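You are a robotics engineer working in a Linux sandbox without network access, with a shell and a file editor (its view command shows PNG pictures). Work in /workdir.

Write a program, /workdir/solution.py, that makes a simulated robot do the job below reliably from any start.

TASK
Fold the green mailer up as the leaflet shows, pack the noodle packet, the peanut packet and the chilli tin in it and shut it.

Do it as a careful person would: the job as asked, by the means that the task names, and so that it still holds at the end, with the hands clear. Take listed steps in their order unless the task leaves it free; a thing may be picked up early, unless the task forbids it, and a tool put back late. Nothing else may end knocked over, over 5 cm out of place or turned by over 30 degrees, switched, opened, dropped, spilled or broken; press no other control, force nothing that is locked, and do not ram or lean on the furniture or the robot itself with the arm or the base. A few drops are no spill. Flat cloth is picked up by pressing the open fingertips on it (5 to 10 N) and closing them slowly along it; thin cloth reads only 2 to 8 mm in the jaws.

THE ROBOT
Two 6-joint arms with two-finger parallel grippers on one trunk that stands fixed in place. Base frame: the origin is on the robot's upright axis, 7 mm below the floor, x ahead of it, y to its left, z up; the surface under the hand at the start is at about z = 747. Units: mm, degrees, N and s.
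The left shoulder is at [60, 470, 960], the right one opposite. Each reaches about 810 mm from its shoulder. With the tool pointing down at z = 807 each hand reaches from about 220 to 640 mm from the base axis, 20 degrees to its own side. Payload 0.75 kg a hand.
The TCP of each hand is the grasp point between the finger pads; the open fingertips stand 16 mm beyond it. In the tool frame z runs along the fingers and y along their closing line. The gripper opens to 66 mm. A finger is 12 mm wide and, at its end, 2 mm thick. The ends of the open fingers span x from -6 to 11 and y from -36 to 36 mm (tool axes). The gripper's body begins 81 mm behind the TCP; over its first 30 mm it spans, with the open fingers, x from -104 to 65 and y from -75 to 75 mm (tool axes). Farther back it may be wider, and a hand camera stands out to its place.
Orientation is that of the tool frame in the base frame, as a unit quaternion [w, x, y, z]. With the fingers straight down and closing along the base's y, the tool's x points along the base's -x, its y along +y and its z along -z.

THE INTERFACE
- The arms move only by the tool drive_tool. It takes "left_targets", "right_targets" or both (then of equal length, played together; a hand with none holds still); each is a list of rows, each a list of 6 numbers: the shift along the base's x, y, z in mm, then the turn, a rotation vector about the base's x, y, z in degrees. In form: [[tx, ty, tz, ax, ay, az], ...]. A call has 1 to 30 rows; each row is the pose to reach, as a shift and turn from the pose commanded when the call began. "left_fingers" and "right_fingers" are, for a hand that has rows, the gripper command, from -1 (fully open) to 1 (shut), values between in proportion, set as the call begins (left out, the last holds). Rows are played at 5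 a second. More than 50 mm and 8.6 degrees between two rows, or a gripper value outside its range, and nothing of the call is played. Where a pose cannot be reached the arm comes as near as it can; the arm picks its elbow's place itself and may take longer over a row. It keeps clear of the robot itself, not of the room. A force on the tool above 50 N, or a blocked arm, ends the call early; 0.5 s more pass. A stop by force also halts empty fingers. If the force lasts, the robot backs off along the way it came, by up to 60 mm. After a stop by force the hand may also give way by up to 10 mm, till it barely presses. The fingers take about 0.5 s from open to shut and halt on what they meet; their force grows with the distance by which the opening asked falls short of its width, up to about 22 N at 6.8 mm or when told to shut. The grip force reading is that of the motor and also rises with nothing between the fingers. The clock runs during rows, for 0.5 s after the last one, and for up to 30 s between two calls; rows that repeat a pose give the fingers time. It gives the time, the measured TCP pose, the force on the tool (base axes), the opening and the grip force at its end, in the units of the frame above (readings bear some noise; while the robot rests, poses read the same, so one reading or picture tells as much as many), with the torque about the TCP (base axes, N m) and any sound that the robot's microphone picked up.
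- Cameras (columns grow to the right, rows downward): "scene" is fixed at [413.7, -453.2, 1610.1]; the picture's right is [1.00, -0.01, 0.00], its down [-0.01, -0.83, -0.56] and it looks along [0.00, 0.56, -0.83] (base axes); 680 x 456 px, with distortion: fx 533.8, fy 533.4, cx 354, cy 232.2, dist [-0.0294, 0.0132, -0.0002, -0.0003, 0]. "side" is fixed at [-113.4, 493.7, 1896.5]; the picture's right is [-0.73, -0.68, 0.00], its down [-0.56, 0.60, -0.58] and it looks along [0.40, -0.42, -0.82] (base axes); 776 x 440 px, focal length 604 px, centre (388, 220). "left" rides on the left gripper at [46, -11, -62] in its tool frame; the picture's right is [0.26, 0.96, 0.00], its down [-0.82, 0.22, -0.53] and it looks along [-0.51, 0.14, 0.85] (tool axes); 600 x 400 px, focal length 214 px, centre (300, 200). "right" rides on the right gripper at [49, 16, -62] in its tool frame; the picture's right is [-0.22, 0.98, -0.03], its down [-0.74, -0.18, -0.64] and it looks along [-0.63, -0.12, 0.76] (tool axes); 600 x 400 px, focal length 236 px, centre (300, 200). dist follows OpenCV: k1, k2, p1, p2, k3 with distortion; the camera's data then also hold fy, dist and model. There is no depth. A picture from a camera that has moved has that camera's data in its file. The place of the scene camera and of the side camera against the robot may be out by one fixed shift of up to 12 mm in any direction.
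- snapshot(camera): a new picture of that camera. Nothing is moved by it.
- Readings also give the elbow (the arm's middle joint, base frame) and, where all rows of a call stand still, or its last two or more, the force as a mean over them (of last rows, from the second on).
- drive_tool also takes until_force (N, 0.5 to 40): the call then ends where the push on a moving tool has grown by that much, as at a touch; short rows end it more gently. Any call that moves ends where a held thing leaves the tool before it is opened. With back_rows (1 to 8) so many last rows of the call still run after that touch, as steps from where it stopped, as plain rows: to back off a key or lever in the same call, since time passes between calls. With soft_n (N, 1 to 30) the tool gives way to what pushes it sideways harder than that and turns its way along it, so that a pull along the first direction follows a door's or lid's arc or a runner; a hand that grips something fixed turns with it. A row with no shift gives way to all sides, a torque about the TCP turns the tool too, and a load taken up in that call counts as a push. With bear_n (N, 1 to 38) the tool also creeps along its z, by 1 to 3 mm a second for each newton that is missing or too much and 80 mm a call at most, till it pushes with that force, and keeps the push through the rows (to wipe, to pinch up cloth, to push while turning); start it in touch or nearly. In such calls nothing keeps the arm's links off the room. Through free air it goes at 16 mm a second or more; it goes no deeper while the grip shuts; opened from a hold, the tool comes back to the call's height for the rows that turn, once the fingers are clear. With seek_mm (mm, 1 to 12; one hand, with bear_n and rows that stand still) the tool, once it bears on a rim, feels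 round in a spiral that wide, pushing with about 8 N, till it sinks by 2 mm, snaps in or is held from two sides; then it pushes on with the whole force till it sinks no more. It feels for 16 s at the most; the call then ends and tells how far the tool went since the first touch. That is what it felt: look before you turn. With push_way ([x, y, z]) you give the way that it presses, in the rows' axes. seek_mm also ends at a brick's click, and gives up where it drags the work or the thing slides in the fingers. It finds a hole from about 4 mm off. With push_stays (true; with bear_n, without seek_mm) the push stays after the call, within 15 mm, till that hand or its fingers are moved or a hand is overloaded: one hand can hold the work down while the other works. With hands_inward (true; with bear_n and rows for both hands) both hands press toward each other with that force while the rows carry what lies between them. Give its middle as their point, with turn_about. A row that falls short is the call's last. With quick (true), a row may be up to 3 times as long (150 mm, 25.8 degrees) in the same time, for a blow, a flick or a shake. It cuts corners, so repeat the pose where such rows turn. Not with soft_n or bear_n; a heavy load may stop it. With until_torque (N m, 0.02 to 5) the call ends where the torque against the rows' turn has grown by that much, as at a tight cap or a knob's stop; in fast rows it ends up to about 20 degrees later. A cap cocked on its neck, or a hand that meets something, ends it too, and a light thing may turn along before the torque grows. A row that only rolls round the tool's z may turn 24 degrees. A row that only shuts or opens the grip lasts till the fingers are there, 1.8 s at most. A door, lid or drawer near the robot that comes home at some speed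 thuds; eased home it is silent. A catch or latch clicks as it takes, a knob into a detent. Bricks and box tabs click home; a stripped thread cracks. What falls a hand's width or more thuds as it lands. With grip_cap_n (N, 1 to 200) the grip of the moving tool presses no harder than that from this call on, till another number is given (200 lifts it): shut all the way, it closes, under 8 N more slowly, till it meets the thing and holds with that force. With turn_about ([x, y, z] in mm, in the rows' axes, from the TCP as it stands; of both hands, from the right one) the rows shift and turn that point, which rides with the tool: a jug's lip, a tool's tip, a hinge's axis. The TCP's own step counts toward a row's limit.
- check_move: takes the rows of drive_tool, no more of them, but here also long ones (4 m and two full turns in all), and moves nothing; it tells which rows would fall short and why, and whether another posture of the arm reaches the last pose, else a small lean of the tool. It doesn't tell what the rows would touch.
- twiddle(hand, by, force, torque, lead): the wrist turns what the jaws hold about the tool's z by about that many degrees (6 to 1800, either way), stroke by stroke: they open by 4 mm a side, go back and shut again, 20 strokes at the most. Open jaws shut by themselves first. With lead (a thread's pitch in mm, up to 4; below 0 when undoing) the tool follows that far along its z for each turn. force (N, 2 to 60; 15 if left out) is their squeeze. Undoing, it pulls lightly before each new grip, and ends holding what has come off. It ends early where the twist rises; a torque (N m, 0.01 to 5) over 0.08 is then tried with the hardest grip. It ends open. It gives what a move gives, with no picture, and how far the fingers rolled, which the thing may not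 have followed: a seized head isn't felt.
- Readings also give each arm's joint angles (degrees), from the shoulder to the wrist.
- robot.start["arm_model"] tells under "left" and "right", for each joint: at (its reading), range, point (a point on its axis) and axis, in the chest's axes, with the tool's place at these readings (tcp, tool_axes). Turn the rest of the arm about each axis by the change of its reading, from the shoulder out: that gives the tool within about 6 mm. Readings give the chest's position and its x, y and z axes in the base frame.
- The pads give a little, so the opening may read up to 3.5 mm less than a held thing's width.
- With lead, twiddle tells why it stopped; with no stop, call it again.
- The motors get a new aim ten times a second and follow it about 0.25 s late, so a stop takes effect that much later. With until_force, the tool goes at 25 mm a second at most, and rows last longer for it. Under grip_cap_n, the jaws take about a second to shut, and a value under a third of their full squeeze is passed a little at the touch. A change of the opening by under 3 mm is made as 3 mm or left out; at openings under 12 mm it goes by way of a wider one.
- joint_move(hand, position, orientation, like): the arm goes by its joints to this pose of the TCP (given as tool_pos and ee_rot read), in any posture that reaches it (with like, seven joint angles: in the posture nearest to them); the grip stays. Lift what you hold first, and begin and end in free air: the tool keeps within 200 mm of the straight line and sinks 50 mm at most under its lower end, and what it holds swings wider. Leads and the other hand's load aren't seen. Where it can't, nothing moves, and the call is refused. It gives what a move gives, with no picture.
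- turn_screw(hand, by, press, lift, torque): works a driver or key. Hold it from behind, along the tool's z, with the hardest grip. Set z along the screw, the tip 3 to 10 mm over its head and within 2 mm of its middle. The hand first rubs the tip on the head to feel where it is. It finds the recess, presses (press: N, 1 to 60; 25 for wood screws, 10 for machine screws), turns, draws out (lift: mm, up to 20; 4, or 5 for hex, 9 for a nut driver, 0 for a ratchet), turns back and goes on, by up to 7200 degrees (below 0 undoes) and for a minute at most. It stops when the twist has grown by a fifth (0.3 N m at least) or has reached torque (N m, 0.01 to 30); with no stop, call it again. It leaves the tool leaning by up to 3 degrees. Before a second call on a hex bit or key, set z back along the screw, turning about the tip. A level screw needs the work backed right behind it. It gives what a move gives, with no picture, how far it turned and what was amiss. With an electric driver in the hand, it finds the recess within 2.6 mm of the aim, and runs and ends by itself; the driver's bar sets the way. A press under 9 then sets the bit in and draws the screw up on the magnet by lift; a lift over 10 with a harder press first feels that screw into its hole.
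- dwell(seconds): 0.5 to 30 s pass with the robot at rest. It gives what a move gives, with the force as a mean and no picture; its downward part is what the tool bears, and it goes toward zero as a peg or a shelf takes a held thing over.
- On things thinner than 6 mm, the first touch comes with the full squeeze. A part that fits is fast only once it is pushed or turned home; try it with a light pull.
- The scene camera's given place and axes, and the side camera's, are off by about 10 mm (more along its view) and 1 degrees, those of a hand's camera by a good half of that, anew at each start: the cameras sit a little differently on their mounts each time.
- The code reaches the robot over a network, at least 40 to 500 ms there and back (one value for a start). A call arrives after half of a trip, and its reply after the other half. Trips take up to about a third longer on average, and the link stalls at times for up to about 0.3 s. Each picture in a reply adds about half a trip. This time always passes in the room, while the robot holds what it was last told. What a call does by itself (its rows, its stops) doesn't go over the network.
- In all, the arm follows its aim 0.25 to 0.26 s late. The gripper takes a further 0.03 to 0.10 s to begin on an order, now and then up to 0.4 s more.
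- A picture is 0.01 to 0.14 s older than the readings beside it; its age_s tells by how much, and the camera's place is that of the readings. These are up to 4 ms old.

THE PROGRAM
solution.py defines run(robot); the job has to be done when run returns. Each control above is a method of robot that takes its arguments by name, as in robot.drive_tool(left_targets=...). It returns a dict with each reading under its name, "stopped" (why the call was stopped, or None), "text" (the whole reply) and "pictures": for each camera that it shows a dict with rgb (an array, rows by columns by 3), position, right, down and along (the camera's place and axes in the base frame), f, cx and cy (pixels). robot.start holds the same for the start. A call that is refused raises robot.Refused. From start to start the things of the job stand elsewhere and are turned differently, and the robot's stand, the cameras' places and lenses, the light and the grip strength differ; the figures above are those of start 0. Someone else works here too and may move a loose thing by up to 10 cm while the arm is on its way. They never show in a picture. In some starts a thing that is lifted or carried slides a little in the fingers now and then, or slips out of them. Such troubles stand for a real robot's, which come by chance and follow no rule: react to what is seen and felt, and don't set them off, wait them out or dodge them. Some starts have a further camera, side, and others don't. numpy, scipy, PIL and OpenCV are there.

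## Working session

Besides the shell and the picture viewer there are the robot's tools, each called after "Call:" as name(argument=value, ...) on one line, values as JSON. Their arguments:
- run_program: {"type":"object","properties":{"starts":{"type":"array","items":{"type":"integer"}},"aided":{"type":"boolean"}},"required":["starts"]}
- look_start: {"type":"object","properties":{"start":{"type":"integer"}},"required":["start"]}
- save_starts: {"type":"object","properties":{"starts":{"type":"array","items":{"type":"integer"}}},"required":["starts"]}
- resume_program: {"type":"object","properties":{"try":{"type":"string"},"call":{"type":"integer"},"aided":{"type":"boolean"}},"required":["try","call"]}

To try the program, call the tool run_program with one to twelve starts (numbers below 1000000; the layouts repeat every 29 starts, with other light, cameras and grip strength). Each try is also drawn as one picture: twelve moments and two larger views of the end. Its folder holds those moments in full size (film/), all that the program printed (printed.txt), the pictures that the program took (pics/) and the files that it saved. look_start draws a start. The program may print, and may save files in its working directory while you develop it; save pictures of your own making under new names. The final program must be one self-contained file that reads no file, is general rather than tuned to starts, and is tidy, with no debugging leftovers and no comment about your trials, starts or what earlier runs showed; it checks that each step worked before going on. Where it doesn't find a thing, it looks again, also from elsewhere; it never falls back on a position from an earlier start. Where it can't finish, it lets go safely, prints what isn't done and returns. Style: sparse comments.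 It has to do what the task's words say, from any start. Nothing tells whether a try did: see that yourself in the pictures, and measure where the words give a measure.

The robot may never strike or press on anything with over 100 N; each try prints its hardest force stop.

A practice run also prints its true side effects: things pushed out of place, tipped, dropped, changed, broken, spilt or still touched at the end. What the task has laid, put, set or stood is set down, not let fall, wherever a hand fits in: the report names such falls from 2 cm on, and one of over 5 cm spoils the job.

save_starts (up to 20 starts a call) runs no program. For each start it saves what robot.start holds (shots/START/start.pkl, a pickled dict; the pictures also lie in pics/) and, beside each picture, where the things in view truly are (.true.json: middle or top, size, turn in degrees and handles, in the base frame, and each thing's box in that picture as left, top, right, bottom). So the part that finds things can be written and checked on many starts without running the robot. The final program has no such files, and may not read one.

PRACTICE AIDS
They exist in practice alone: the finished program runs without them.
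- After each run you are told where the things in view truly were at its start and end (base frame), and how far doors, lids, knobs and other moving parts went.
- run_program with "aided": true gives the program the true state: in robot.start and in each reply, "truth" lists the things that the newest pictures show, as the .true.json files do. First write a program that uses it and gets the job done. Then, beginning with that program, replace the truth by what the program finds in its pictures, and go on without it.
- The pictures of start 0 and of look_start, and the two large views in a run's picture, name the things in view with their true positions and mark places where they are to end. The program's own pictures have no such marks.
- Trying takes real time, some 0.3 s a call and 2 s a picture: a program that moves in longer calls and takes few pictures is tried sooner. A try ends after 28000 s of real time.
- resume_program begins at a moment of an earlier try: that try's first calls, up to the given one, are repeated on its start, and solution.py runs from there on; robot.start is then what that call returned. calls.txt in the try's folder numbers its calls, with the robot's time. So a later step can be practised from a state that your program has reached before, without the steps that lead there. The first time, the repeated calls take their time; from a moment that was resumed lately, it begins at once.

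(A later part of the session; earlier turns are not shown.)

```bash
cd /workdir && cat src/6_job.py
```

```text
# ---------------------------------------------------------------- the job

ROOM = 14


def apart(a, b):
    return norm((a - b) * [1, 1, 0, 2.5])


def placed(points, places):
    return points @ rot(Z, -places[..., 3]) + places[..., None, :3]


def sketches(tasks):
    """For each hand and its moves: the hand, a few poses and the jaws' opening."""
    return [(side, key_poses(moves), 54 if moves[0].width is None else moves[0].width) for side, moves in tasks]


class Job(Cell):
    """One hand always holds the mailer while the other folds."""

    holder = None
    force = 0
    push = np.zeros(6)
    keep_clear = []

    def act(self, side, move):
        """Plays one move, while a hand that presses the blank down leans against its push."""
        arm, other = self.arms[side], self.arms[OTHER[side]]
        poses, hold = [arm.aim()], other.aim()
        for pose in move.poses:
            pose = self.mailer.to_base(pose)
            poses += between(poses[-1], pose, min(move.step, 12 / max(0.1, unit(poses[-1].p - pose.p)[2])), 7)
        paths = {side: arm.follow(poses[1:])}
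        if self.holder == other.side and other.width > 25:
            shares = [(-0.5 * pose.push[:3] * [1, 1, 0], pose.p - hold.p) for pose in poses[1:]]
            paths[other.side] = [(other.q_aim, self.push + np.r_[f, np.cross(lever, f) * Z]) for f, lever in shares]
        self.play(paths, {} if move.width is None else {side: move.width}, move.cap)
        if not move.least <= arm.width <= move.most:
            raise Stuck("the fingers lost their hold")
        if norm(arm.pose().p - poses[-1].p) > move.slack:
            raise Stuck(f"the {side} hand was held off its way")

    def give_way(self, side, points, sizes=0):
        """Parks an idle arm that is near the points."""
        middles, radii = self.arms[side].balls(self.arms[side].q)
        if self.holder != side and (np.min(norm(points[..., None, :] - middles) - radii, -1) - sizes).min() < 12:
            self.park(side)

    def approach(self, side, moves, later=()):
        """Goes to where the moves begin, with the wrist in the posture that suits them and what comes later."""
        arm = self.arms[side]
        (_, room), (q, ahead) = (arm.ease(*self.mailer.to_base(key_poses(k))[:2]) for k in (moves, [*moves, *later]))
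        q = q[np.argmax(np.minimum(room, 12) + np.minimum(ahead, 22) / 2 - norm(q[:, 0] - arm.q) / 100)]
        self.give_way(OTHER[side], *arm.balls(q))
        self.travel(side, q[0])

    def perform(self, side, moves, later=()):
        self.approach(side, moves, later)
        if not self.holder or not self.arms[self.holder].push.any():
            self.renew_hold()
            self.look()
        self.play_all(side, moves)

    def renew_hold(self):
        if self.holder:
            self.bear(self.holder, self.force)
            self.push = self.arms[self.holder].push

    def grip(self, side):
        """Where a hand is on the mailer, turned as it was told to."""
        return self.mailer.from_base(Pose(self.arms[side].pose().p, self.arms[side].aim().R))

    def shift(self, side, ways, width=None, down=0):
        """Moves a hand from where it is, without turning it."""
        p, R, _ = self.grip(side)
        self.act(side, Move([touch(p + way, R, 0, -k * Z) for way, k in zip(ways, np.resize(down, len(ways)))], width))

    def bear(self, side, force):
        """Presses a hand down in stages and short of the force stop, which counts the joints' friction in."""
        arm, now = self.arms[side], -self.arms[side].push[2]
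        goal = min(force * 0.8 ** arm.overloads, now + 15, max(10, now + 39 - arm.felt))
        self.shift(side, np.zeros((4, 3)), down=np.linspace(now, goal, 5)[1:])
        if now + 15 == goal < force:
            self.bear(side, force)

    def let_go(self, side):
        self.bear(side, 0)
        self.arms[side].overloads = 0
        if self.arms[side].pinches():
            self.act(side, release(side, self.grip(side)))
        else:
            self.shift(side, [16 * (Z - self.grip(side).R[:, 2])])
        if self.holder == side:
            self.holder = None

    def hold(self, side, moves, force):
        """Takes hold of the mailer, and only then frees the other hand."""
        def miss():
            return norm((self.grip(side).p - moves[-1].poses[-1].p) * [1, 1, 2])

        if moves and (self.holder != side or miss() > 10):
            if self.holder == side:
                self.let_go(side)
            self.perform(side, moves, [Move(tip_up(side, moves[-1].poses[-1]))] * (moves[-1].width == 0))
        elif self.holder == side and self.force == force:
            return
        self.bear(side, force)
        if self.holder == OTHER[side]:
            self.let_go(self.holder)
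        self.holder, self.force, self.push = side, force, self.arms[side].push
        self.look()
        if moves and miss() > (14 if force > 1 else 25):
            raise Stuck(f"the {side} hand has no good hold")

    def strain(self, places, side, keys, width):
        """By place of the mailer, how much a hand lacks of room to its limits, to things and to the table's edge."""
        arm = self.arms[side]
        wrists = [arm.wrist()] if norm(keys.p - self.grip(side).p).min() < 20 else [0, 1]
        q, room = arm.ease(placed(keys.p, places), rot(Z, places[..., 3:]) @ keys.R)
        middles, radii = arm.balls(q[0], width)
        distances = [block.distance(middles) for block in self.blocks.values()]
        distances.append(PLATFORM.distance(arm.balls(q[0] - arm.offset, width)[0]))  # as the robot itself reckons
        gaps = [room.take(wrists, 0).max(0)] + [(distance - radii).min((-1, -2)) for distance in distances]
        over = np.where(middles[..., 2] < self.mailer["z"] + 10, self.overhang(middles), 0).max((-1, -2))
        return np.sum(np.clip([*(ROOM - np.array(gaps)), over], 0, None) ** 4, 0)

    def card_edges(self, places):
        return placed(self.mailer.local().cloud()[-len(EDGE_POINT) // 2::2], places)

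    def card_gap(self, places):
        edges, board = self.card_edges(places), self.blocks["board"]
        return np.min([block.distance(edges) for block in (*self.blocks.values(), board._replace(half=board.half + 25 * Z))], (0, -1))

    def hardship(self, places, tasks):
        lacks = [self.overhang(placed(PANELS["base"].outline, places)).max(-1), 2 * (9 - self.card_gap(places))]
        lacks += [2 * (74 - norm(self.card_edges(places)[..., :2] - p).min(-1)) for p in self.keep_clear]
        return np.sqrt(np.sum(np.clip(lacks, 0, None) ** 4, 0) + sum(self.strain(places, *task) for task in tasks)) / 10

    def least_hardship(self, tasks):
        return self.hardship(self.best_place(tasks), tasks)

    def way(self, places, bulges, count):
        """Places along bent ways from where the mailer is."""
        now, share = self.mailer.state[:4], np.linspace(0, 1, count)[:, None]
        return now + share * (places - now)[..., None, :] + 4 * share * (1 - share) * bulges[..., None, :]

    def toil(self, places, bulges):
        """What the ways cost the hand that carries the mailer, and what they cost in shoving things aside."""
        now, (p, R, _), way = self.mailer.state[:4], self.grip(self.holder), self.way(places, bulges, 11)
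        points = (placed(p[None], way[..., ::2, :])[..., 0, :] - now[:3]) @ rot(Z, now[3])
        strain = self.strain(now, self.holder, Pose(points, rot(Z, way[..., ::2, 3] - now[3]) @ R), 9)
        shove = (min(5, self.card_gap(now)) - self.card_gap(way[..., 1:-1, :]).min(-1)).clip(0)
        return np.array([np.sqrt(strain) / 25 + apart(bulges, 0) / 100, shove + (shove / 4) ** 4])

    def detour(self, place):
        """How to bend the way to a place; a long one needs a wide berth, since the mailer swings in the fingers."""
        def cost(bulges):
            lack = (berth - self.card_gap(self.way(place, bulges, len(berth)))).clip(0)
            return self.toil(place, bulges).sum(0) + np.mean(lack ** 2, -1) / 40

        berth = np.array([min(36, apart(place, self.mailer.state[:4]) * k * (1 - k)) for k in np.linspace(0, 1, 15)])
        return breed(cost, np.zeros(4), [50, 50, 0, 18], self.rng)

    def best_place(self, tasks, later=(), wider_searches=0):
        """The place for the mailer that leaves the hands most room and that it can be taken to."""
        now, straight, spread = self.mailer.state[:4], np.zeros(4), [80, 80, 0, 30]

        def cost(places, weights=(1, 0)):
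            total = self.hardship(places, tasks) + apart(places, now) / 150
            if self.pinched():
                p, R, _ = self.grip(self.holder)
                total += np.sqrt(self.strain(places, self.holder, Pose(np.array([p, p - 45 * R[:, 2]]), np.array([R, R])), 9)) / 25
                total += weights @ self.toil(places, straight)
            return total + sum(np.minimum(self.strain(places, *task) ** 0.25, 30) for task in later) / 6

        place = breed(cost, now, spread, self.rng)
        for _ in range(wider_searches):
            if self.hardship(place, tasks) > 50:
                places = np.array([place, breed(cost, now, [140, 140, 0, 30], self.rng)])
                place = places[cost(places).argmin()]
        if self.pinched() and self.toil(place, straight)[1] > 5 < self.toil(place, self.detour(place))[1]:
            return breed(lambda places: cost(places, (1, 1)), now, spread, self.rng)
        return place

    def pushes(self):
        """Ways of a fingertip against the free edges that lie on the table, and where they take the mailer."""
        local = self.mailer.local()
        (R, t), card = local.frames(), local.cloud()
        points, tree = turned(R[EDGE_PANEL], EDGE_POINT) + t[EDGE_PANEL], cKDTree(card * [1, 1, 0.3])
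        free = (points[:, 2] < 1) & (tree.query(points + 16 * EDGE_OUT)[0] > 14)
        for along in (-16, 16):
            free &= tree.query(points + along * EDGE_ALONG - 3 * EDGE_OUT)[0] < 6.5
        points, inward = points[free][::2], -EDGE_OUT[free][::2]
        middle = card.mean(0) * [1, 1, 0]
        spin = np.cross(points - middle, inward) / np.mean(norm(card[card[:, 2] < 1] - middle) ** 2)
        pace = 4 / norm(inward + np.cross(spin, points - middle))[:, None]
        places = [np.tile(self.mailer.state[:4], (len(points), 1))]
        for _ in range(30):
            shift = turned(rot(Z, places[-1][:, 3]), inward - np.cross(spin, middle))
            places.append(places[-1] + np.c_[shift, np.degrees(spin[:, 2])] * pace)
        return points, inward, np.stack(places, 1)

    def nudge(self, place):
        """Pushes the mailer toward a place with the shut fingertips; False if no push brings it nearer."""
        points, inward, places = self.pushes()
        gaps = self.card_gap(places)
        cost = apart(places, place) + 3 * np.maximum.accumulate((np.minimum(gaps[:, :1], 6) - gaps).clip(0), 1)
        gauges = {side: self.gauge(side) for side in SIGN}
        for i, k in zip(*np.unravel_index(np.argsort(cost, None), cost.shape)):
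            if cost[i, k] > cost[i, 0] * 0.95 - 1:
                return False
            stage, gap, up = np.array([(0, 15, 70), (0, 15, 0), *[(n, 4, 0) for n in (*range(0, k, 4), k, k)],
                                       (k, 15, 3), (k, 15, 70)]).T
            turns = rot(Z, places[i, stage, 3])
            way = turned(turns, points[i] - np.outer(gap, inward[i]) + np.outer(up, Z)) + places[i, stage, :3]
            for side in sorted(SIGN, key=lambda s: -SIGN[s] * (points[i, 1] - 60)):
                outward = atan2(*(way[0] - self.arms[side].chain.shoulder)[1::-1]) - self.mailer["yaw"]
                R = np.array([turns @ ori(outward, *angles) for angles in product((0, -20, 20, 36, -36), (0, 90, -90))])
                q, room = self.arms[side].ease(way, R)
                for wrist, n in np.argwhere(room > 6):
                    if any(map(self.arms[side].digs, q[wrist, n, 1:], unit(np.diff(way[1:-3], axis=0)))):
                        continue
                    gap = gauges[side](q[wrist, n], 0)[1]
                    if gap[:3, :, 2].min() > 10 and gap[..., 3].min() > ROOM and gap[..., 4:].min() > 4 and self.overhang(way).max() < 0:
                        if gap[..., 1].min() < 100 or self.arms[OTHER[side]].pose().p[2] < place[2] + 150:
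                            self.park(OTHER[side])
                        self.travel(side, q[wrist, n, 0])
                        forces = (1.5 * turns @ inward[i] - 3.5 * Z) * (up == 0)[:, None]
                        poses = [self.mailer.from_base(touch(*pose, 0, f)) for *pose, f in zip(way, R[n], forces)]
                        with suppress(Stuck):
                            self.act(side, Move(poses[:1] * 3 + poses, 0, step=18))
                            self.mailer.state[:4] = places[i, k]
                            return True
                        self.shift(side, [60 * Z])
                        self.look()
                        return False

    def drag(self, way, sides):
        """Slides the mailer along by the wall that a hand pinches; the other hand may ride along."""
        way = np.array([way[0], *way + [0, 0, 4, 0], way[-1]])
        grips = {side: touch(*self.grip(side)[:2], 0, -Z) for side in sides}
        paths = {side: self.arms[side].follow([Mailer(k).to_base(grip) for k in way]) for side, grip in grips.items()}
        if len(sides) == 1:
            self.give_way(OTHER[self.holder], placed(self.mailer.local().cloud(), way))
            self.give_way(OTHER[self.holder], *self.arms[self.holder].balls(np.array(paths[self.holder])[:, 0]))
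        self.play(paths)
        self.mailer.state[:4] = way[-1]
        self.renew_hold()
        self.look()

    def carry(self, place, sides):
        """Takes the mailer to a place; since it swings in the fingers, it passes other things in stages."""
        now, bulge = self.mailer.state[:4], self.detour(place)
        way = self.way(place, bulge, int(apart(place, now) / 14 + apart(bulge, 0) / 7) + 2)
        stops = np.linspace(0, len(way) - 1, 2 + len(way) // 10 * (self.card_gap(way).min() < 60), dtype=int)
        for a, b in zip(stops, stops[1:]):
            self.drag(way[a:b + 1] + np.linspace(now - way[a], 0, b + 1 - a), sides)

    def pinched(self):
        return self.holder and self.arms[self.holder].pinches()

    def handles(self):
        """The hands and moves by which the mailer can be pinched as it is now."""
        mailer, lean = self.mailer, self.mailer["back"] + 0.4 * self.mailer["lid"]
        if mailer["back"] < 8 and mailer["right wing"] > 14:
            yield "right", pinch_wing(mailer["right wing"])
        for side in ("right", "left"):
            if mailer["back"] > 34 and mailer["lid"] < 20:
                yield side, pinch_wall(side) if mailer[side + " top"] > 70 else pinch_lid(side, lean, mailer[side + " wing"])

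    def make_room(self, *tasks, later=(), both=False):
        """Moves the mailer to where the hands can do the tasks, and if possible the later ones too."""
        tasks, later, now = sketches(tasks), sketches(later), self.mailer.state[:4]
        if self.hardship(now, tasks) < 4:
            return
        for side, moves in self.handles():
            if not self.pinched() and self.strain(now, side, key_poses(moves), 44) < 12 ** 4:
                if self.hardship(now, tasks) < self.least_hardship(tasks) + 3:
                    return
                self.hold(side, moves, 1)
        place = self.best_place(tasks, later, 8 if self.pinched() else 0)
        for count in range(0, 12, 3 if self.pinched() else 1):
            if self.hardship(now, tasks) < self.hardship(place, tasks) + 3 + count or apart(now, place) < 5 + count:
                return
            if self.pinched():
                self.carry(place, SIGN if both else [self.holder])
                continue
            if self.holder:
                self.let_go(self.holder)
            if not self.nudge(place):
                return
            self.look()

    def back_off(self, side):
        """Frees a hand after a mishap, and renews the other's hold."""
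        width = self.arms[side].width
        with suppress(Stuck):
            self.shift(side, [0 * Z, -45 * self.grip(side).R[:, 2] + 10 * Z], width + 30 if width > 0.5 else None)
        if self.holder == side:
            self.holder = None
        with suppress(Stuck):
            self.renew_hold()

    def clear_hands(self):
        for side in sorted(SIGN, key=lambda s: s == self.holder):
            with suppress(Stuck):
                if self.arms[side].pose().p[2] < self.mailer["z"] + 150:
                    self.let_go(side)
            with suppress(Stuck):
                self.park(side)

    def review(self, side, *creases):
        """Looks at the creases with one hand drawn back or, if that is not enough, with both out of the way."""
        try:
            self.step_back(side)
            self.look(*creases)
        except Stuck:
            self.clear_hands()
            self.step_back(OTHER[side])
            self.look(*creases)

    def crease(self, fold, later=()):
        """Repeats a fold till its crease stays folded."""
        def strain(hold):
            return max(self.strain(mailer.state[:4], *sketches([hold.task(mailer)])[0]), (ROOM - 4) ** 4)

        mailer, (name, side, moves, hold, expected, enough, spares, effects) = self.mailer, fold
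        for attempt in range(9):
            mailer.misses, most = attempt, max(mailer[name], expected) + 8
            try:
                if self.holder != hold.side and hold.moves(mailer)[-1].width == 0:
                    self.make_room(hold.task(mailer))
                    self.hold(*hold.task(mailer), hold.force)
                for _ in range(2 if spares else 1):
                    self.make_room((side, moves(mailer)), hold.task(mailer), later=later)
                    hold = min([fold.hold, *spares], key=strain)
                self.hold(*hold.task(mailer), hold.force)
                self.perform(side, moves(mailer))
                for key, angle in [(name, expected), *effects]:
                    mailer[key] = angle
            except Stuck as mishap:
                print(f"folding the {name}: {mishap}")
                self.back_off(side)
            self.review(side, name)
            mailer[name] = min(mailer[name], most)
            if (mailer[name] - enough) * np.sign(expected - enough) >= -0.04 * min(attempt, 4) * enough:
                return
        raise Stuck(f"the {name} does not stay folded")

    def creases(self, folds, ahead=()):
        for i, fold in enumerate(folds):
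            mailer, later = Mailer(self.mailer.state), []
            for before, coming in zip([*folds, *ahead][i:i + 3], [*folds, *ahead][i + 1:]):
                mailer[before.name] = before.expected
                later += coming.tasks(mailer)
            self.crease(fold, later)

    def play_all(self, side, moves):
        for move in moves:
            self.act(side, move)

    def scoop(self, side, later):
        """Gets a finger under a flat side while the holding hand tips the mailer."""
        beside, under = under_side(side)
        self.perform(side, [beside], later)
        tipped = tip_up(self.holder, self.grip(self.holder))
        self.act(self.holder, Move(tipped))
        try:
            self.act(side, under)
        finally:
            self.act(self.holder, Move(tipped[::-1]))
            self.renew_hold()
        self.mailer[side + " outer"] = 28
        self.look(side + " outer")
        if self.mailer[side + " outer"] < 12:
            raise Stuck("the side does not lie on the finger")

    def roll_side(self, side):
        """Rolls a side wall over the ears and pinches it shut."""
        mailer, other = self.mailer, OTHER[side]
        bent = mailer[side + " top"] + mailer[side + " inner"] > 50
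        lift = raise_bent_side(side) if bent else under_side(side) + raise_side(side)
        finish = finish_roll(side) + seat_tabs(side)
        if side == "left" and (self.holder != other or self.grip(other).p[0] < 5.5 or abs(mailer.rise() - 85.5) > 4):
            if self.holder == other:
                self.let_go(other)
            mailer["back"] = 81
            self.look()
        if side == "left" or self.holder != other:
            hold = HOLD_EAR if side == "left" else HOLD_LEFT
            self.hold(*hold.task(mailer), hold.force)
        tipping = (other, [Move(tip_up(other, self.grip(other)), 9)])
        ahead = finish
        if self.least_hardship(sketches([(side, lift + finish), tipping])) > 10:
            # The mailer can come nearer to this arm only once the side is off the table.
            ahead = [Move([Pose(pose.p + 90 * SIGN[side] * V, pose.R) for pose in move.poses]) for move in finish]
        self.make_room((side, lift + ahead), tipping)
        if bent:
            self.perform(side, lift, ahead)
        else:
            self.scoop(side, lift + ahead)
            self.play_all(side, raise_side(side))
        mailer.fold(side, {"outer": 90, "top": 67, "inner": 12, "back ear": 90, "front ear": 90})
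        self.make_room((side, finish), (other, [Move([self.grip(other)], 9)]), both=True)
        self.play_all(side, finish_roll(side))
        for _ in range(7):
            if self.arms[side].width > 10:
                self.play_all(side, squeeze_side(side))
        if self.arms[side].width > 12:
            raise Stuck("the wall does not close")
        mailer.fold(side, {"top": 81, "inner": 99})
        mailer["back"] = mailer["front"] = 86 if side == "left" else 89

    def seat(self, side):
        for grip, down in ((None, 10), (None, 16), (14, 18), (14, 20), (10, 20), (10, 22), (8, 22), (8, 22)):
            if self.clicks < 2:
                self.play_all(side, seat_tabs(side, grip, down))
        self.bear(side, 0)
        self.shift(side, [0 * Z] * 2, 26)
        with suppress(Stuck):
            self.look()
        self.play_all(side, press_top(side))
        if self.clicks < 2:
            raise Stuck("the tabs did not click")
        self.play_all(side, regrip(side))

    def lock(self, side):
        self.clicks = 0
        for _ in range(4):
            try:
                if side == FLAT_WING.side and FLAT_WING.enough < self.mailer[FLAT_WING.name] < 40:
                    self.crease(FLAT_WING)
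                self.roll_side(side)
                self.seat(side)
                self.hold(side, None, 12)
            except Stuck as mishap:
                print(f"locking the {side} side: {mishap}")
                self.back_off(side)
            if self.clicks >= 2:
                return
            self.mailer.fold(side, {part: 0.61 * max(0, self.mailer[f"{side} {part}"] - 15) for part in ("outer", "top", "inner")})
            self.clear_hands()
            self.review(side, side + " outer", side + " top", side + " inner", side + " wing")
        raise Stuck(f"the {side} side does not lock")

    def best_grasp(self, good, block):
        """The grasp with room for arm and fingers that leans most nearly as the hand will in the mailer."""
        arm, gauge, berth = self.arms["left"], self.gauge("left"), BERTHS[good.name]
        ease, last = np.array([9, 20, 7, 9, 2.5]), arm.postures(*self.mailer.to_base(berth)[:2])

        def grasp(turn, lean, tilt, along, across):
            frame = block.R @ rot(Z, turn)
            offset = np.stack([along, across, np.abs(tilt) / 6 - 2], -1)
            return Pose(block.middle + turned(frame, offset), frame @ rot(X, tilt) @ ori(0, lean, 0))

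        def cost(x):
            p, R, _ = pose = grasp(*x.T)
            q, room = arm.ease(np.stack([p, p + 75 * Z, poised(pose)], 1), np.stack([R] * 3, 1))
            lack = np.c_[10 - room.max(0), 6 - gauge(q[0], 2 * block.half[1] + 14)[1][..., 1:].min((1, 2))]
            off = np.c_[((x[:, 0] + 90) % 180 - 90) * (good is not TIN), x[:, 1:] - level[1:]]
            swing = norm(q[room.argmax(0), range(len(x)), :1] - last).min(1)
            return norm(lack.clip(0) / 2.5) ** 2 + norm(off / ease) ** 2 + swing / 150

        level = np.array([0, -np.degrees(np.arcsin(berth.R[2, 0])), 0, 0, 0])
        spread = np.r_[60, ease[1:]] if good is TIN else ease
        found = np.array([breed(cost, level + [turn, 0, 0, 0, 0], spread, self.rng) for turn in (0, 180)])
        return grasp(*found[cost(found).argmin()])

    def fetch(self, good):
        """Takes a good, after a last look from just above it, and sets it down in the mailer."""
        arm, planned = self.arms["left"], self.blocks.pop(good.name)
        grasp, width = self.best_grasp(good, planned), 2 * planned.half[1]
        self.approach("left", pick_up(self.mailer.from_base(grasp), width))
        self.spot(self.view("left"), good, planned.middle, norm(planned.half) + 16, 0.42)
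        seen = self.blocks.pop(good.name, None)
        if not seen or norm(seen.middle - planned.middle) > 14 or abs(seen.R[:, 0] @ planned.R[:, 1]) > sin(9):
            raise Stuck("it is no longer where it was")
        grasp = Pose(grasp.p + seen.middle - planned.middle, grasp.R)
        self.play_all("left", pick_up(self.mailer.from_base(grasp), width))
        held, arm.carried = arm.width, np.array([(TIP[0] + k * (planned.half[0] - 20), 0, TIP[2], 26) for k in (-1, 1)])
        try:
            self.perform("left", set_down(BERTHS[good.name], held))
        except Stuck:
            if abs(arm.width - held) < 4:
                put_back = set_down(self.mailer.from_base(grasp), held)
                self.approach("left", put_back)
                self.play_all("left", put_back)
            raise
        finally:
            arm.carried = arm.carried[:0]

    def stow(self, goods):
        """Gets the first of the goods into the mailer, also after it was moved or has slipped."""
        good = goods[0]
        for attempt in range(6):
            self.shift("left", [0 * Z], 66)
            self.seek([good], goods)
            self.look()
            if attempt and self.mailer.holds(self.blocks[good.name].middle):
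                return self.blocks.pop(good.name)
            try:
                return self.fetch(good)
            except Stuck as mishap:
                print(f"packing the {good.name}: {mishap}")
                self.shift("left", [0 * Z, 0 * Z, 60 * Z], max(self.arms["left"].width + 10, 30))
        raise Stuck(f"the {good.name} does not get into the mailer")

    def pack(self):
        self.keep_clear = [self.blocks[good.name].middle[:2] for good in GOODS]
        with suppress(Stuck):
            self.make_room(*[("left", set_down(berth)) for berth in BERTHS.values()], HOLD_RIGHT.task(self.mailer))
        self.keep_clear = []
        if self.holder:
            self.let_go(self.holder)
        self.park("right")
        for k in range(len(GOODS)):
            self.stow(GOODS[k:])

    def tucked_in(self):
        lid, tuck = self.mailer["lid"], self.mailer["tuck"]
        return lid > 72 or self.mailer.local().holds(on_tuck(lid, tuck, [-6, 0, 45])[0])

    def shut(self):
        """Shuts the lid and holds it while its creases settle, till it is felt to be level and seen to stay down."""
        mailer = self.mailer
        for _ in range(4):
            level = False
            for _ in range(2):
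                if not self.tucked_in() and (mailer["lid"] > 13 or mailer["tuck"] < 45):
                    self.crease(FLAPS[1]._replace(hold=HOLD_RIM if mailer["lid"] > 20 else HOLD_LEFT))
            try:
                self.make_room(("right", shut_lid(0, 59)), HOLD_RIM.task(mailer))
                self.hold(*HOLD_RIM.task(mailer), HOLD_RIM.force)
                self.perform("right", shut_lid(mailer["lid"], mailer["tuck"]) * (not self.tucked_in()) + press_lid())
                self.take(self.robot.dwell(seconds=30))
                level = abs(self.grip("right").p[2] - WALL) < 7
                mailer["lid"] = mailer["tuck"] = 90
                self.let_go("left")
                self.shift("right", [10 * Z, 100 * Z])
            except Stuck as mishap:
                print(f"shutting the lid: {mishap}")
                self.back_off("right")
            self.review("right", "lid", "tuck")
            if level and mailer["lid"] > 72:
                return
        raise Stuck("the lid does not stay shut")

    def steps(self):
        return [("finding the things", self.calibrate),
                ("raising the back wall", lambda: self.creases([PRISE, *WALLS[:2]], WALLS[2:] + EARS)),
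                ("raising the front wall", lambda: self.creases(WALLS[2:], EARS)),
                ("folding the ears in", lambda: self.creases(EARS)),
                ("locking the left side", lambda: self.lock("left")),
                ("locking the right side", lambda: self.lock("right")),
                ("packing the goods", self.pack),
                ("folding the lid's flaps", lambda: self.creases(FLAPS)),
                ("shutting the lid", self.shut)]


def run(robot):
    job = Job(robot)
    steps = job.steps()
    try:
        while steps:
            steps[0][1]()
            steps.pop(0)
    except Stuck as reason:
        print(f"Stopped: {reason}. Not done: {', '.join(name for name, _ in steps)}.")
    if job.mailer:
        job.clear_hands()
```

```bash
cd /workdir && cat src/4_moves.py
```

```text
# ---------------------------------------------------------------- hand movements, in the mailer's frame

# Poses, the jaws' opening and force limit, the longest step, the openings between which the card is rightly held,
# and how far the hand may end from its aim.
Move = namedtuple("Move", "poses width cap step least most slack", defaults=(None, None, 30, -9, 99, 25))


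def crease_moment(angle, rest=0):
    """What a wall resists with; near flat, its ears bear on the side panels too."""
    return 5.07 * np.clip(angle - rest, 0, 0.38 * angle + 9) + 19 * max(0, angle - 140)


def press_down(u, v, R, width):
    return [Move([touch((u, v, 5.5 + up), R) for up in (25, 12, 3, 3, 0)], width)]


def press_rim():
    return [Move([touch((28, 88.5 + up, 69 + up), ori(-90, 72, 0)) for up in (40, 15, 4, 0, 0)], 0)]


def pinch_wall(side):
    s = SIGN[side]
    R = rot(V, -44) @ ori(-90 * s, 0, 90 * s)
    return [Move([touch((-35, 100 * s, 105), R), touch((-35, 90 * s, 85), R), touch((2, 90 * s, 45), R)], 30),
            Move([touch((2, 90 * s, 45), R)] * 4, 0)]


def pinch_lid(side, angle, wing):
    def jaws(v, inward):
        R = rot(V, 90 - angle)
        return touch(HALF_U * U + R @ [-inward, SIGN[side] * v, 105], R @ ori(-90 * SIGN[side], 72, 0))
    return [Move([jaws(v, k * sin(wing)) for v, k in ((165, 30), (165, 30), (110, 30), (70, 0))], 44 + 40 * sin(wing)),
            Move([jaws(70, 0)] * 5, 0, 12, least=0.8)]


def pinch_wing(angle):
    def jaws(d, angle=angle + 3):
        return touch((187, -82 - d * cos(angle), d * sin(angle)), ori(90, 54, -90))
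    return [Move([jaws(85), jaws(85), jaws(45), jaws(26, 36)], 22, step=12), Move([jaws(26, 36)] * 5, 0, least=0.8)]


def release(side, grip):
    out = grip.p - 62 * grip.R[:, 2]
    return Move([touch(p, grip.R) for p in (grip.p, grip.p, out + 8 * Z, out + 25 * Z + 30 * SIGN[side] * V)], 28)


def free_edge(name, u, v, roll):
    """Poses with the outer fingertip against the cut edge of a panel, by the panel's angle."""
    _, pivot, way, _ = PANELS[name]

    def edge(angle, inward=0, down=0, out=2, up=0, tilt=7):
        point = pivot + rot(np.cross(way, Z), angle) @ ((u, v, 0) - pivot) + out * way + up * Z
        return touch(point, ori(atan2(-way[1], -way[0]), tilt, roll), 33 * np.sign(roll), -inward * way - down * Z)
    return edge


def prise(edge, force, lift, width, least):
    """Sets a fingertip on the table, closes it softly against the edge and lifts that by friction."""
    loosen = [Move([edge(0, 3, down) for down in (3, 2, 1, 1, 3, 6, 13, 22, 22, 22, 22, 22, 13, 5, 3, 2, 1)]
                   + [edge(angle, 3) for angle in (0, 1, 2, 3, 3)], 22, 2),
              Move([edge(3, out=4)] * 3 + [edge(0, 0, down, 4) for down in (0, 1, 3)], 66)]
    return [
        Move([edge(0, out=4, up=up) for up in (40, 15, 8, 2.5)] + [edge(0, 0, down, 4) for down in (1, 3)], 66),
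        *(loosen if force < 6 else []),
        Move([edge(0, 3, down) for down in (3, 2, 1, 1, 3, 6, 6)], 22, 2, least=30),
        Move([edge(0, force, down) for down in (4, 3, 2, 1)] + [edge(a, force) for a in (0, 1, 2, 4)] + lift,
             width, force - 1, least=least)]


def fork(angle, r, v, rest=None, force=(0, 0, 0), up=0):
    """The lower finger lies under the lid or the back wall, r from the wall's crease."""
    wall = rot(-V, angle)
    point = HALF_U * U + wall @ [r, v, up - np.interp(angle, (0, 8, 85, 150), (0.3, 8, 4, 7))]
    R = ori(*(np.interp(angle, (10, 85, 115, 135, 155), k)
              for k in ((82, 95, 97, 98, 99), (60, 68, 68, 62, 48), (-90, -15, 12, 17, 20))))
    if rest is not None:
        force = wall[:, 2] * crease_moment(angle, rest) / r
    return touch(point, R, -33, force)


def prise_wing(force):
    edge = free_edge("right wing", 183, -136.1, -90)
    lift = [edge(a, np.interp(a, (15, 33), (force, force - 3)), up=min(0.6 * a, 12)) for a in (*range(6, 34, 3), 33, 33, 33)]
    return prise(edge, force, lift, 33, 0) + [Move([edge(28, up=6), edge(20, out=12, up=10), edge(20, out=12, up=50)], 66)]


def fork_lid(now, top):
    """Swings lid and back wall up; while they lie flat, the way under them leads through the prised-up wing."""
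    def on_arc(angle, rest):
        return fork(angle, *(np.interp(angle, (0, 90, 135), k) for k in ((90, 80, 57), (-76, -68, -54))), rest)

    if now < 8:
        entry = [Move([fork(0, 100, -175, up=25), fork(0, 100, -150, up=10)], 66, step=12),
                 Move([fork(0, 97, -120, up=7), fork(0, 90, -76, up=5)], step=5)]
    else:
        entry = [Move([fork(now - 4, 86, -170, up=max(0, 20 - now)), fork(now - 4, 86, -73, up=max(0, 15 - now))], 66, step=20)]
    rest = 0.6 * (top - 16)
    return entry + [
        Move([on_arc(a, now) for a in [*np.arange(now + 6, top - 14, 6.5), *np.repeat((top - 12, top - 5, top), (3, 3, 14))]]),
        Move([on_arc(a, rest) for a in np.linspace(top - 8, rest - 5, 9)] + [fork(rest - 5, 82, -170)])]


def raise_front(now, force, top=152, v=64):
    """Works near the holding hand, about which the blank would turn, and leans away from it."""
    edge = free_edge("front", -119.4, v, 90)

    def rim(angle):
        R = ori(0, np.interp(angle, (36, 60, 78), (17.4, 19, 16)), 90)
        depth = np.interp(angle, (36, 50, 60, 70), (0, 1, 6, 13))
        return touch(rot(V, angle) @ [-WALL, v, -1.6] - HALF_U * U + depth * R[:, 2], R, 31, 5 * U)

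    def face(angle, share=1.0, up=0, r=45):
        wall, far = rot(V, angle), np.interp(angle, (75, 140), (0, 1))
        return touch(wall @ [-r, v, -2] - HALF_U * U + up * Z, rot(U, 13 * far) @ ori(0, 16 + 8 * far, 90), 17,
                     wall[:, 2] * share * crease_moment(angle) / r)

    lift = [edge(a, force, tilt=7 + 0.4 * max(0, a - 10)) for a in (6, 8, 10, 12, 15, 18, 21, 24, 28, 32, 36)]
    if now < 20:
        now, entry = 66, prise(edge, force, lift, 22, 26) + [Move([rim(a) for a in np.linspace(40, 64, 6)], most=48.5, slack=7.5)]
    else:
        entry = [Move([face(now - 16, 0, up, np.interp(now, (20, 70), (72, 45))) for up in (50, 50, 0)], 34)]
    return entry + [
        Move([face(a) for a in [*np.arange(now + 8, top - 3, 6.5)] + [top] * 24], 34),
        Move([face(a, a / 80 - 1) for a in np.linspace(top - 6, 80, 9)] + [face(76, 0), face(76, 0, 50)])]


def fold_ear(side, end, wall, now, top=124):
    """Sweeps an ear inward; `end` is 1 at the back wall and -1 at the front wall."""
    s = SIGN[side]

    def ear(angle):
        inward, lean = 38 * sin(angle) - 5 * cos(angle), min(wall, 77) + np.interp(angle, (20, 110), (0, 6))
        azimuth, roll = (np.interp(angle, (30, 100), k) for k in (((92, 68), (-8, 0)) if end > 0 else ((94, 90), (8, 12))))
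        return touch((end * (HALF_U + 14 * cos(lean) - inward * sin(lean)), s * (90 + 38 * cos(angle) + 5 * sin(angle)),
                      max(9, 14 * sin(lean) + inward * cos(lean))), ori(-s * azimuth, 47, s * roll))

    def beside(pose):
        return touch((pose.p[0], 165 * s, pose.p[2] + 10), pose.R)

    now = min(now, -24 if end > 0 else -30)
    first = ear(now - 15)
    behind = touch(first.p + 14 * end * U, first.R)
    near = beside(behind) if end > 0 else touch(behind.p + 70 * Z, first.R)
    return [Move([near, behind, first], 0, step=22),
            Move([ear(a) for a in [*np.arange(now, top, 10)] + [top] * 12]),
            Move([ear(a) for a in range(top - 15, 40, -15)] + [beside(ear(45))])]


def nip_ear(side, end, wall, _):
    """Pinches an ear flat against its wall, so that it comes to rest square, and sets that wall upright."""
    def jaws(v, inward, angle=np.clip(wall, 72, 88)):
        R = rot(V, (90 - angle) * end)
        return touch(end * HALF_U * U + R @ [-end * inward, SIGN[side] * v, 45], R @ ori(-90 * SIGN[side], 72, 0))
    return [Move([jaws(150, 6), jaws(74, 6)], 40, step=15),
            Move([jaws(74, k) for k in (5, 4, 3, 2, 2, 2, 2, 2)] + [jaws(74, 2, 90)] * 4, 0, 14, least=2.5),
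            Move([jaws(74, 5, 86), jaws(74, 9, 84), jaws(150, 9, 84)], 48)]


def pinch_ear(back):
    """Pinches the end of the right back ear and pulls it down, which draws its wall almost upright."""
    def jaws(z):
        return touch((9, -90, z), side_hand("right", -2, 28))

    high = jaws(5 + np.clip((85 - back) / 1.1, 0, 10))
    return [Move([jaws(85), jaws(25), high], 36), Move([high] * 6 + [jaws(5)] * 2, 0, least=0.8)]


def side_hand(side, tilt, lean):
    return rot(V, -lean) @ ori(-90 * SIGN[side], tilt, 90 * SIGN[side])


def tip_up(side, grip):
    """Poses in which a hand that pinches its side of the mailer tips the other side off the table."""
    edge = SIGN[side] * HALF_V * V
    return [touch(edge + R @ (grip.p - edge), R @ grip.R, 0, -14 * Z) for R in rot(-SIGN[side] * U, np.linspace(0, 21, 7))]


def inner_wall(outer, bend, r, out):
    """(v, z) of a point outside the inner wall, which is bent by `bend` against the outer one."""
    return sum(length * np.array([cos(a), sin(a)]) for length, a in (
        (HALF_V, 0), (WALL, outer), (6.9, outer + bend / 2), (r, outer + bend), (out, outer + bend - 90)))


def roll_over(side, bends, lean, r=42, down=0):
    """One finger backs the outer wall while the other leads the inner wall round."""
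    poses = []
    for bend in bends + bends[-1:] * 2:
        v, z = inner_wall(90, bend, r, 1.6)
        width, tilt = min(66, np.hypot(94.9 - v, z + r - WALL)), min(52, atan2(z + r - WALL, 94.9 - v))
        poses.append(touch((0, SIGN[side] * v, z), side_hand(side, tilt, lean), -SIGN[side] * width / 2, -down * Z))
    return Move(poses, width, step=12)


def behind_side(side, width, *stages):
    return Move([touch(np.r_[0, inner_wall(outer, bend, r, 2.5) * [SIGN[side], 1]], side_hand(side, tilt, 15),
                       -SIGN[side] * width / 2) for outer, bend, r, tilt in stages], width, step=15)


def under_side(side):
    return [behind_side(side, 0, (35, 0, 125, 35), (14, 0, 90, 48)), behind_side(side, 0, (18, 0, 48, 50))]


def raise_side(side):
    return [behind_side(side, 30, (28, 8, 42, 50), (55, 14, 42, 52)),
            behind_side(side, 66, (65, 16, 42, 52), (80, 20, 42, 52), (90, 25, 42, 52)), roll_over(side, [45, 65, 80], 15)]


def raise_bent_side(side):
    last = roll_over(side, [65, 80], 15)
    p, R, _ = last.poses[0]
    return [Move([touch(p + (0, SIGN[side] * v, z), R) for v, z in ((85, 30), (85, 30), (60, 0))], 66, step=15), last]


def astride(side, down=0, tilt=-2, z=27):
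    return touch((-3, 90.5 * SIGN[side], z), side_hand(side, tilt, 24), 0, -down * Z)


def finish_roll(side):
    return [roll_over(side, [100], 20), roll_over(side, [115], 26),
            *[roll_over(side, [bend], 27, 41, 2) for bend in (135, 150, 163)]]


def squeeze_side(side):
    """Pinches the rolled wall with a rocking motion that lifts its foot over the floor."""
    return [Move([astride(side, 0, -7, 20)] * 2, 23), Move([astride(side, 0, tilt, 20) for tilt in (-7, -7, -7, -5, -3, 0, 0, 0)], 0)]


def seat_tabs(side, grip=None, down=10):
    """Rocks the pinching fingers out and in again, so that the inner one draws the tabs down."""
    return [Move([astride(side, down, tilt, 20) for tilt in tilts], 0, cap)
            for tilts, cap in (((0, 0, 0, 4, 8, 8), grip), ((8, 8, 4, 0, -4, -7, -7, -7), None))]


def press_top(side):
    over = astride(side, z=86)
    return [Move([astride(side)] * 3 + [over], 26), Move([over] * 3, 0),
            Move([astride(side, z=70)] + [astride(side, down, z=66) for down in (0, 4, 8, 12, 16, 16, 16, 8, 0)] + [over], step=8),
            Move([over] * 3, 26)]


def regrip(side):
    return [Move([astride(side)] * 3, 26, step=15), Move([astride(side)] * 4, 0)]


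def poised(grasp):
    """Where a hand waits before a grasp, with the thing in its camera's sight."""
    return grasp.p + turned(grasp.R, [22, 0, -80])


def pick_up(grasp, width):
    first, near, above = (touch(p, grasp.R) for p in (poised(grasp), grasp.p + 22 * Z, grasp.p + 75 * Z))
    return [Move([first, near], width + 14), Move([grasp], step=6),
            Move([grasp] * 8, 0, 5, least=width - 14), Move([above], step=15, least=width - 14)]


def set_down(place, width=44):
    above = touch(np.r_[place.p[:2] - 25 * place.R[:2, 2], 118], place.R)
    return [Move([above], least=20), Move([above, place], step=10, least=20), Move([place] * 3, width + 10), Move([above], step=20)]


def flatten_wing():
    """Bends the prised-up wing back, out of the way of the side wall."""
    def jaws(angle, d=25):
        return touch((HALF_U + 6 - d * sin(angle), -82 - d * cos(angle), 129), ori(90 - angle, 75, 0))
    return [Move([jaws(5, 95), jaws(5, 95), jaws(5)], 60, step=20), Move([jaws(5)] * 4, 0, least=0.8),
            Move([jaws(a) for a in (-20, -32, -32, -32, -8)]), Move([jaws(-8), jaws(-8), jaws(-8, 95)], 44)]


def nip_wing(side, lid):
    """Sweeps a wing inward, which draws the lid forward a little, and pinches it flat against the lid."""
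    s = SIGN[side]

    def jaws(v, inward, z=129, azimuth=0, force=(0, 0, 0)):
        return touch((HALF_U + 2.2 - inward, s * v, z), ori(-s * (90 + azimuth), 75, 0), 0, force)

    def wing(angle, share=1):
        inward = 39 * sin(angle) - 5 * cos(angle) + np.interp(angle, (0, 30, 60, 100), (0, 15, 13, 2)) + 50 * sin(lid)
        force = share * crease_moment(max(angle, 0)) / 70 * np.array([-cos(angle), -s * sin(angle), 0])
        return jaws(82 + 39 * cos(angle) + 5 * sin(angle), inward, 114, np.interp(angle, (0, 50), (12, 0)), force)

    return [Move([jaws(165, -25, 122, 12)] * 2 + [wing(a) for a in (-25, *range(-10, 121, 10), 125, 125, 125)], 0, step=15),
            Move([wing(100, 0.3), wing(70, 0), jaws(130, 34), jaws(130, 10)], step=15),
            Move([jaws(130, 10)] * 2 + [jaws(55, 10)], 40, step=12),
            Move([jaws(55, k) for k in (8, 6, 4, 2, 2, 2, 2, 2, 2, 2)], 0),
            Move([jaws(55, 6), jaws(55, 12), jaws(140, 12)], 44)]


def on_tuck(lid, tuck, point):
    """A point given from the tuck's crease (outward, left, toward its end), and the tuck's axes."""
    R = rot(-V, lid + tuck)
    return [HALF_U, 0, WALL] + rot(-V, lid) @ Z * LID + R @ point, R


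def fold_tuck(lid, now, top=116):
    """Pinches the tuck from the side, sets the lid upright by it and bends it forward."""
    def jaws(angle, v=-52, d=40, lid=None):
        point, R = on_tuck(min(4, angle / 10) - 1 if lid is None else lid, angle, [0, v, d])
        return touch(point, R @ ori(90, 72, -180))

    rest, upright = 0.61 * (top - 15), [*np.arange(lid, -8 - 0.55 * lid, -6), -10] if lid > 8 else []
    return [Move([jaws(now, -130, 45, lid), jaws(now, lid=lid)], 40),
            Move([jaws(now, lid=k) for k in (lid, lid, lid, lid, *upright)], 0, least=0.8),
            Move([jaws(a) for a in [*np.arange(now, top, 7)] + [top] * 4 + [*np.arange(top - 7, rest, -7)]]),
            Move([jaws(rest), jaws(rest), jaws(rest, -150, 60)], 30)]


def shut_lid(lid, tuck):
    """The front finger holds the tuck bent in while the rear one swings the lid down."""
    def front(lid, angle, gap=0, width=58):
        return touch(on_tuck(lid, angle, [1.6 + gap, 0, 40])[0], rot(V, 16) @ ori(90, 18, 0), width / 2)

    def rear(lid, tilt=None, down=0):
        R = rot(-V, lid - 28 if tilt is None else tilt) @ ori(90, np.interp(lid, (12, 50), (18, 0)), 0)
        return touch([HALF_U, 0, WALL] + rot(-V, lid) @ [1.6, 0, 75], R, -21, -down * Z)

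    return [Move([front(lid, tuck, 35), front(lid, tuck, 15)], 58, slack=9),
            Move([front(*k) for k in ((lid, tuck), (5 + lid / 2, 76), (10, 92), (12, 105), (12, 114))], step=10, slack=13),
            Move([front(12, 115, width=42)] * 3, 42),
            Move([rear(a) for a in (20, 30, 40, 50, 58, 68)], step=10),
            Move([rear(70, 25), rear(76, 10), rear(84, 0)], step=8),
            Move([rear(90, 0, down) for down in (0, 4, 8, 12, 12, 12)], step=6),
            Move([touch(rear(90, 0).p + up * Z, rear(90, 0).R) for up in (10, 90)])]


def press_lid():
    def above(up, down=0):
        return touch((-25, 0, WALL + CARD / 2 + up), ori(90, 0, 0), 0, -down * Z)
    return [Move([above(90)] * 3 + [above(10)], 0, step=10), Move([above(0, down) for down in (0, 4, 8, 12, 12)], step=6)]


class Hold(namedtuple("Hold", "side moves force")):
    """The hand that holds the mailer, the moves that take it there, and how hard it presses down."""

    def task(self, mailer):
        return self.side, self.moves(mailer)


HOLD_BASE = Hold("left", lambda m: press_down(-19, 70, ori(-77, 50, 0), 60), 27)
HOLD_WING = Hold("left", lambda m: press_down(160, 105, ori(-55, 56, 0), 36), 27)
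HOLD_WING_ROOT = Hold("left", lambda m: press_down(124, 100, ori(-62, 56, 0), 60), 27)
HOLD_FLAT_EAR = Hold("left", lambda m: press_down(81, 104, ori(-62, 54, 0), 60), 27)
HOLD_ASIDE = Hold("left", lambda m: press_down(-20, 146, ori(-86, 40, 0), 62), 27)
HOLD_OUTER = Hold("left", lambda m: press_down(18, 114, ori(-86, 40, 0), 40), 27)
HOLD_EAR = Hold("right", lambda m: pinch_ear(m.rise()), 22)
HOLD_LEFT = Hold("left", lambda m: pinch_wall("left"), 17)
HOLD_RIGHT = Hold("right", lambda m: pinch_wall("right"), 17)
HOLD_RIM = Hold("left", lambda m: press_rim(), 12)

# The tin and the peanuts go side by side on the floor, and the noodles across both.
GOODS = [TIN, PEANUTS, NOODLES]
BERTHS = {TIN.name: touch((5, -38, 15), rot(U, -14) @ ori(0, 24, 180)), PEANUTS.name: touch((6, 27, 12), ori(0, 24, 180)),
          NOODLES.name: touch((4, -4, 33), rot(V, -16) @ ori(-90, 16, 0))}


class Fold(namedtuple("Fold", "name side moves hold expected enough spares effects", defaults=((), ()))):
    """A crease, the hand and moves that fold it, the other hand's hold, and the angles it should and must keep.

    It may have spare holds, and leave other creases at known angles.
    """

    def tasks(self, mailer):
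        return [(self.side, self.moves(mailer)), self.hold.task(mailer)]


def prising_force(mailer):
    return (5, 8, 8)[mailer.misses % 3]


# The nearer the hold lies to the line of the prising push, the less the blank turns away from it.
PRISE = Fold("right wing", "right", lambda m: prise_wing(prising_force(m)), HOLD_WING, 28, 15,
             spares=(HOLD_WING_ROOT, HOLD_FLAT_EAR, HOLD_BASE))
WALLS = [Fold("back", "right", lambda m: fork_lid(m["back"], 90), HOLD_BASE, 44, 34),
         Fold("back", "right", lambda m: fork_lid(m["back"], 155), HOLD_ASIDE, 80, 70),
         Fold("front", "right", lambda m: raise_front(m["front"], prising_force(m)), HOLD_OUTER, 88, 79,
              effects=[("left front ear", -24), ("right front ear", -24)])]
EARS = [Fold(f"{side} {wall} ear", side, lambda m, f=moves, s=side, w=wall, e=end: f(s, e, m[w], m[f"{s} {w} ear"]), hold, *angles)
        for side, hold in (("right", HOLD_OUTER), ("left", HOLD_EAR))
        for moves, *angles in ((fold_ear, 66, 45), (nip_ear, 90, 78)) for wall, end in (("back", 1), ("front", -1))]
FLAT_WING = Fold("right wing", "right", lambda m: flatten_wing(), HOLD_LEFT, -8, 6)
FLAPS = [Fold("left wing", "left", lambda m: nip_wing("left", m["lid"]), HOLD_RIGHT, 90, 65),
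         Fold("tuck", "right", lambda m: fold_tuck(m["lid"], m["tuck"]), HOLD_LEFT, 59, 40, effects=[("lid", 0)]),
         Fold("right wing", "right", lambda m: nip_wing("right", m["lid"]), HOLD_LEFT, 90, 65)]
```

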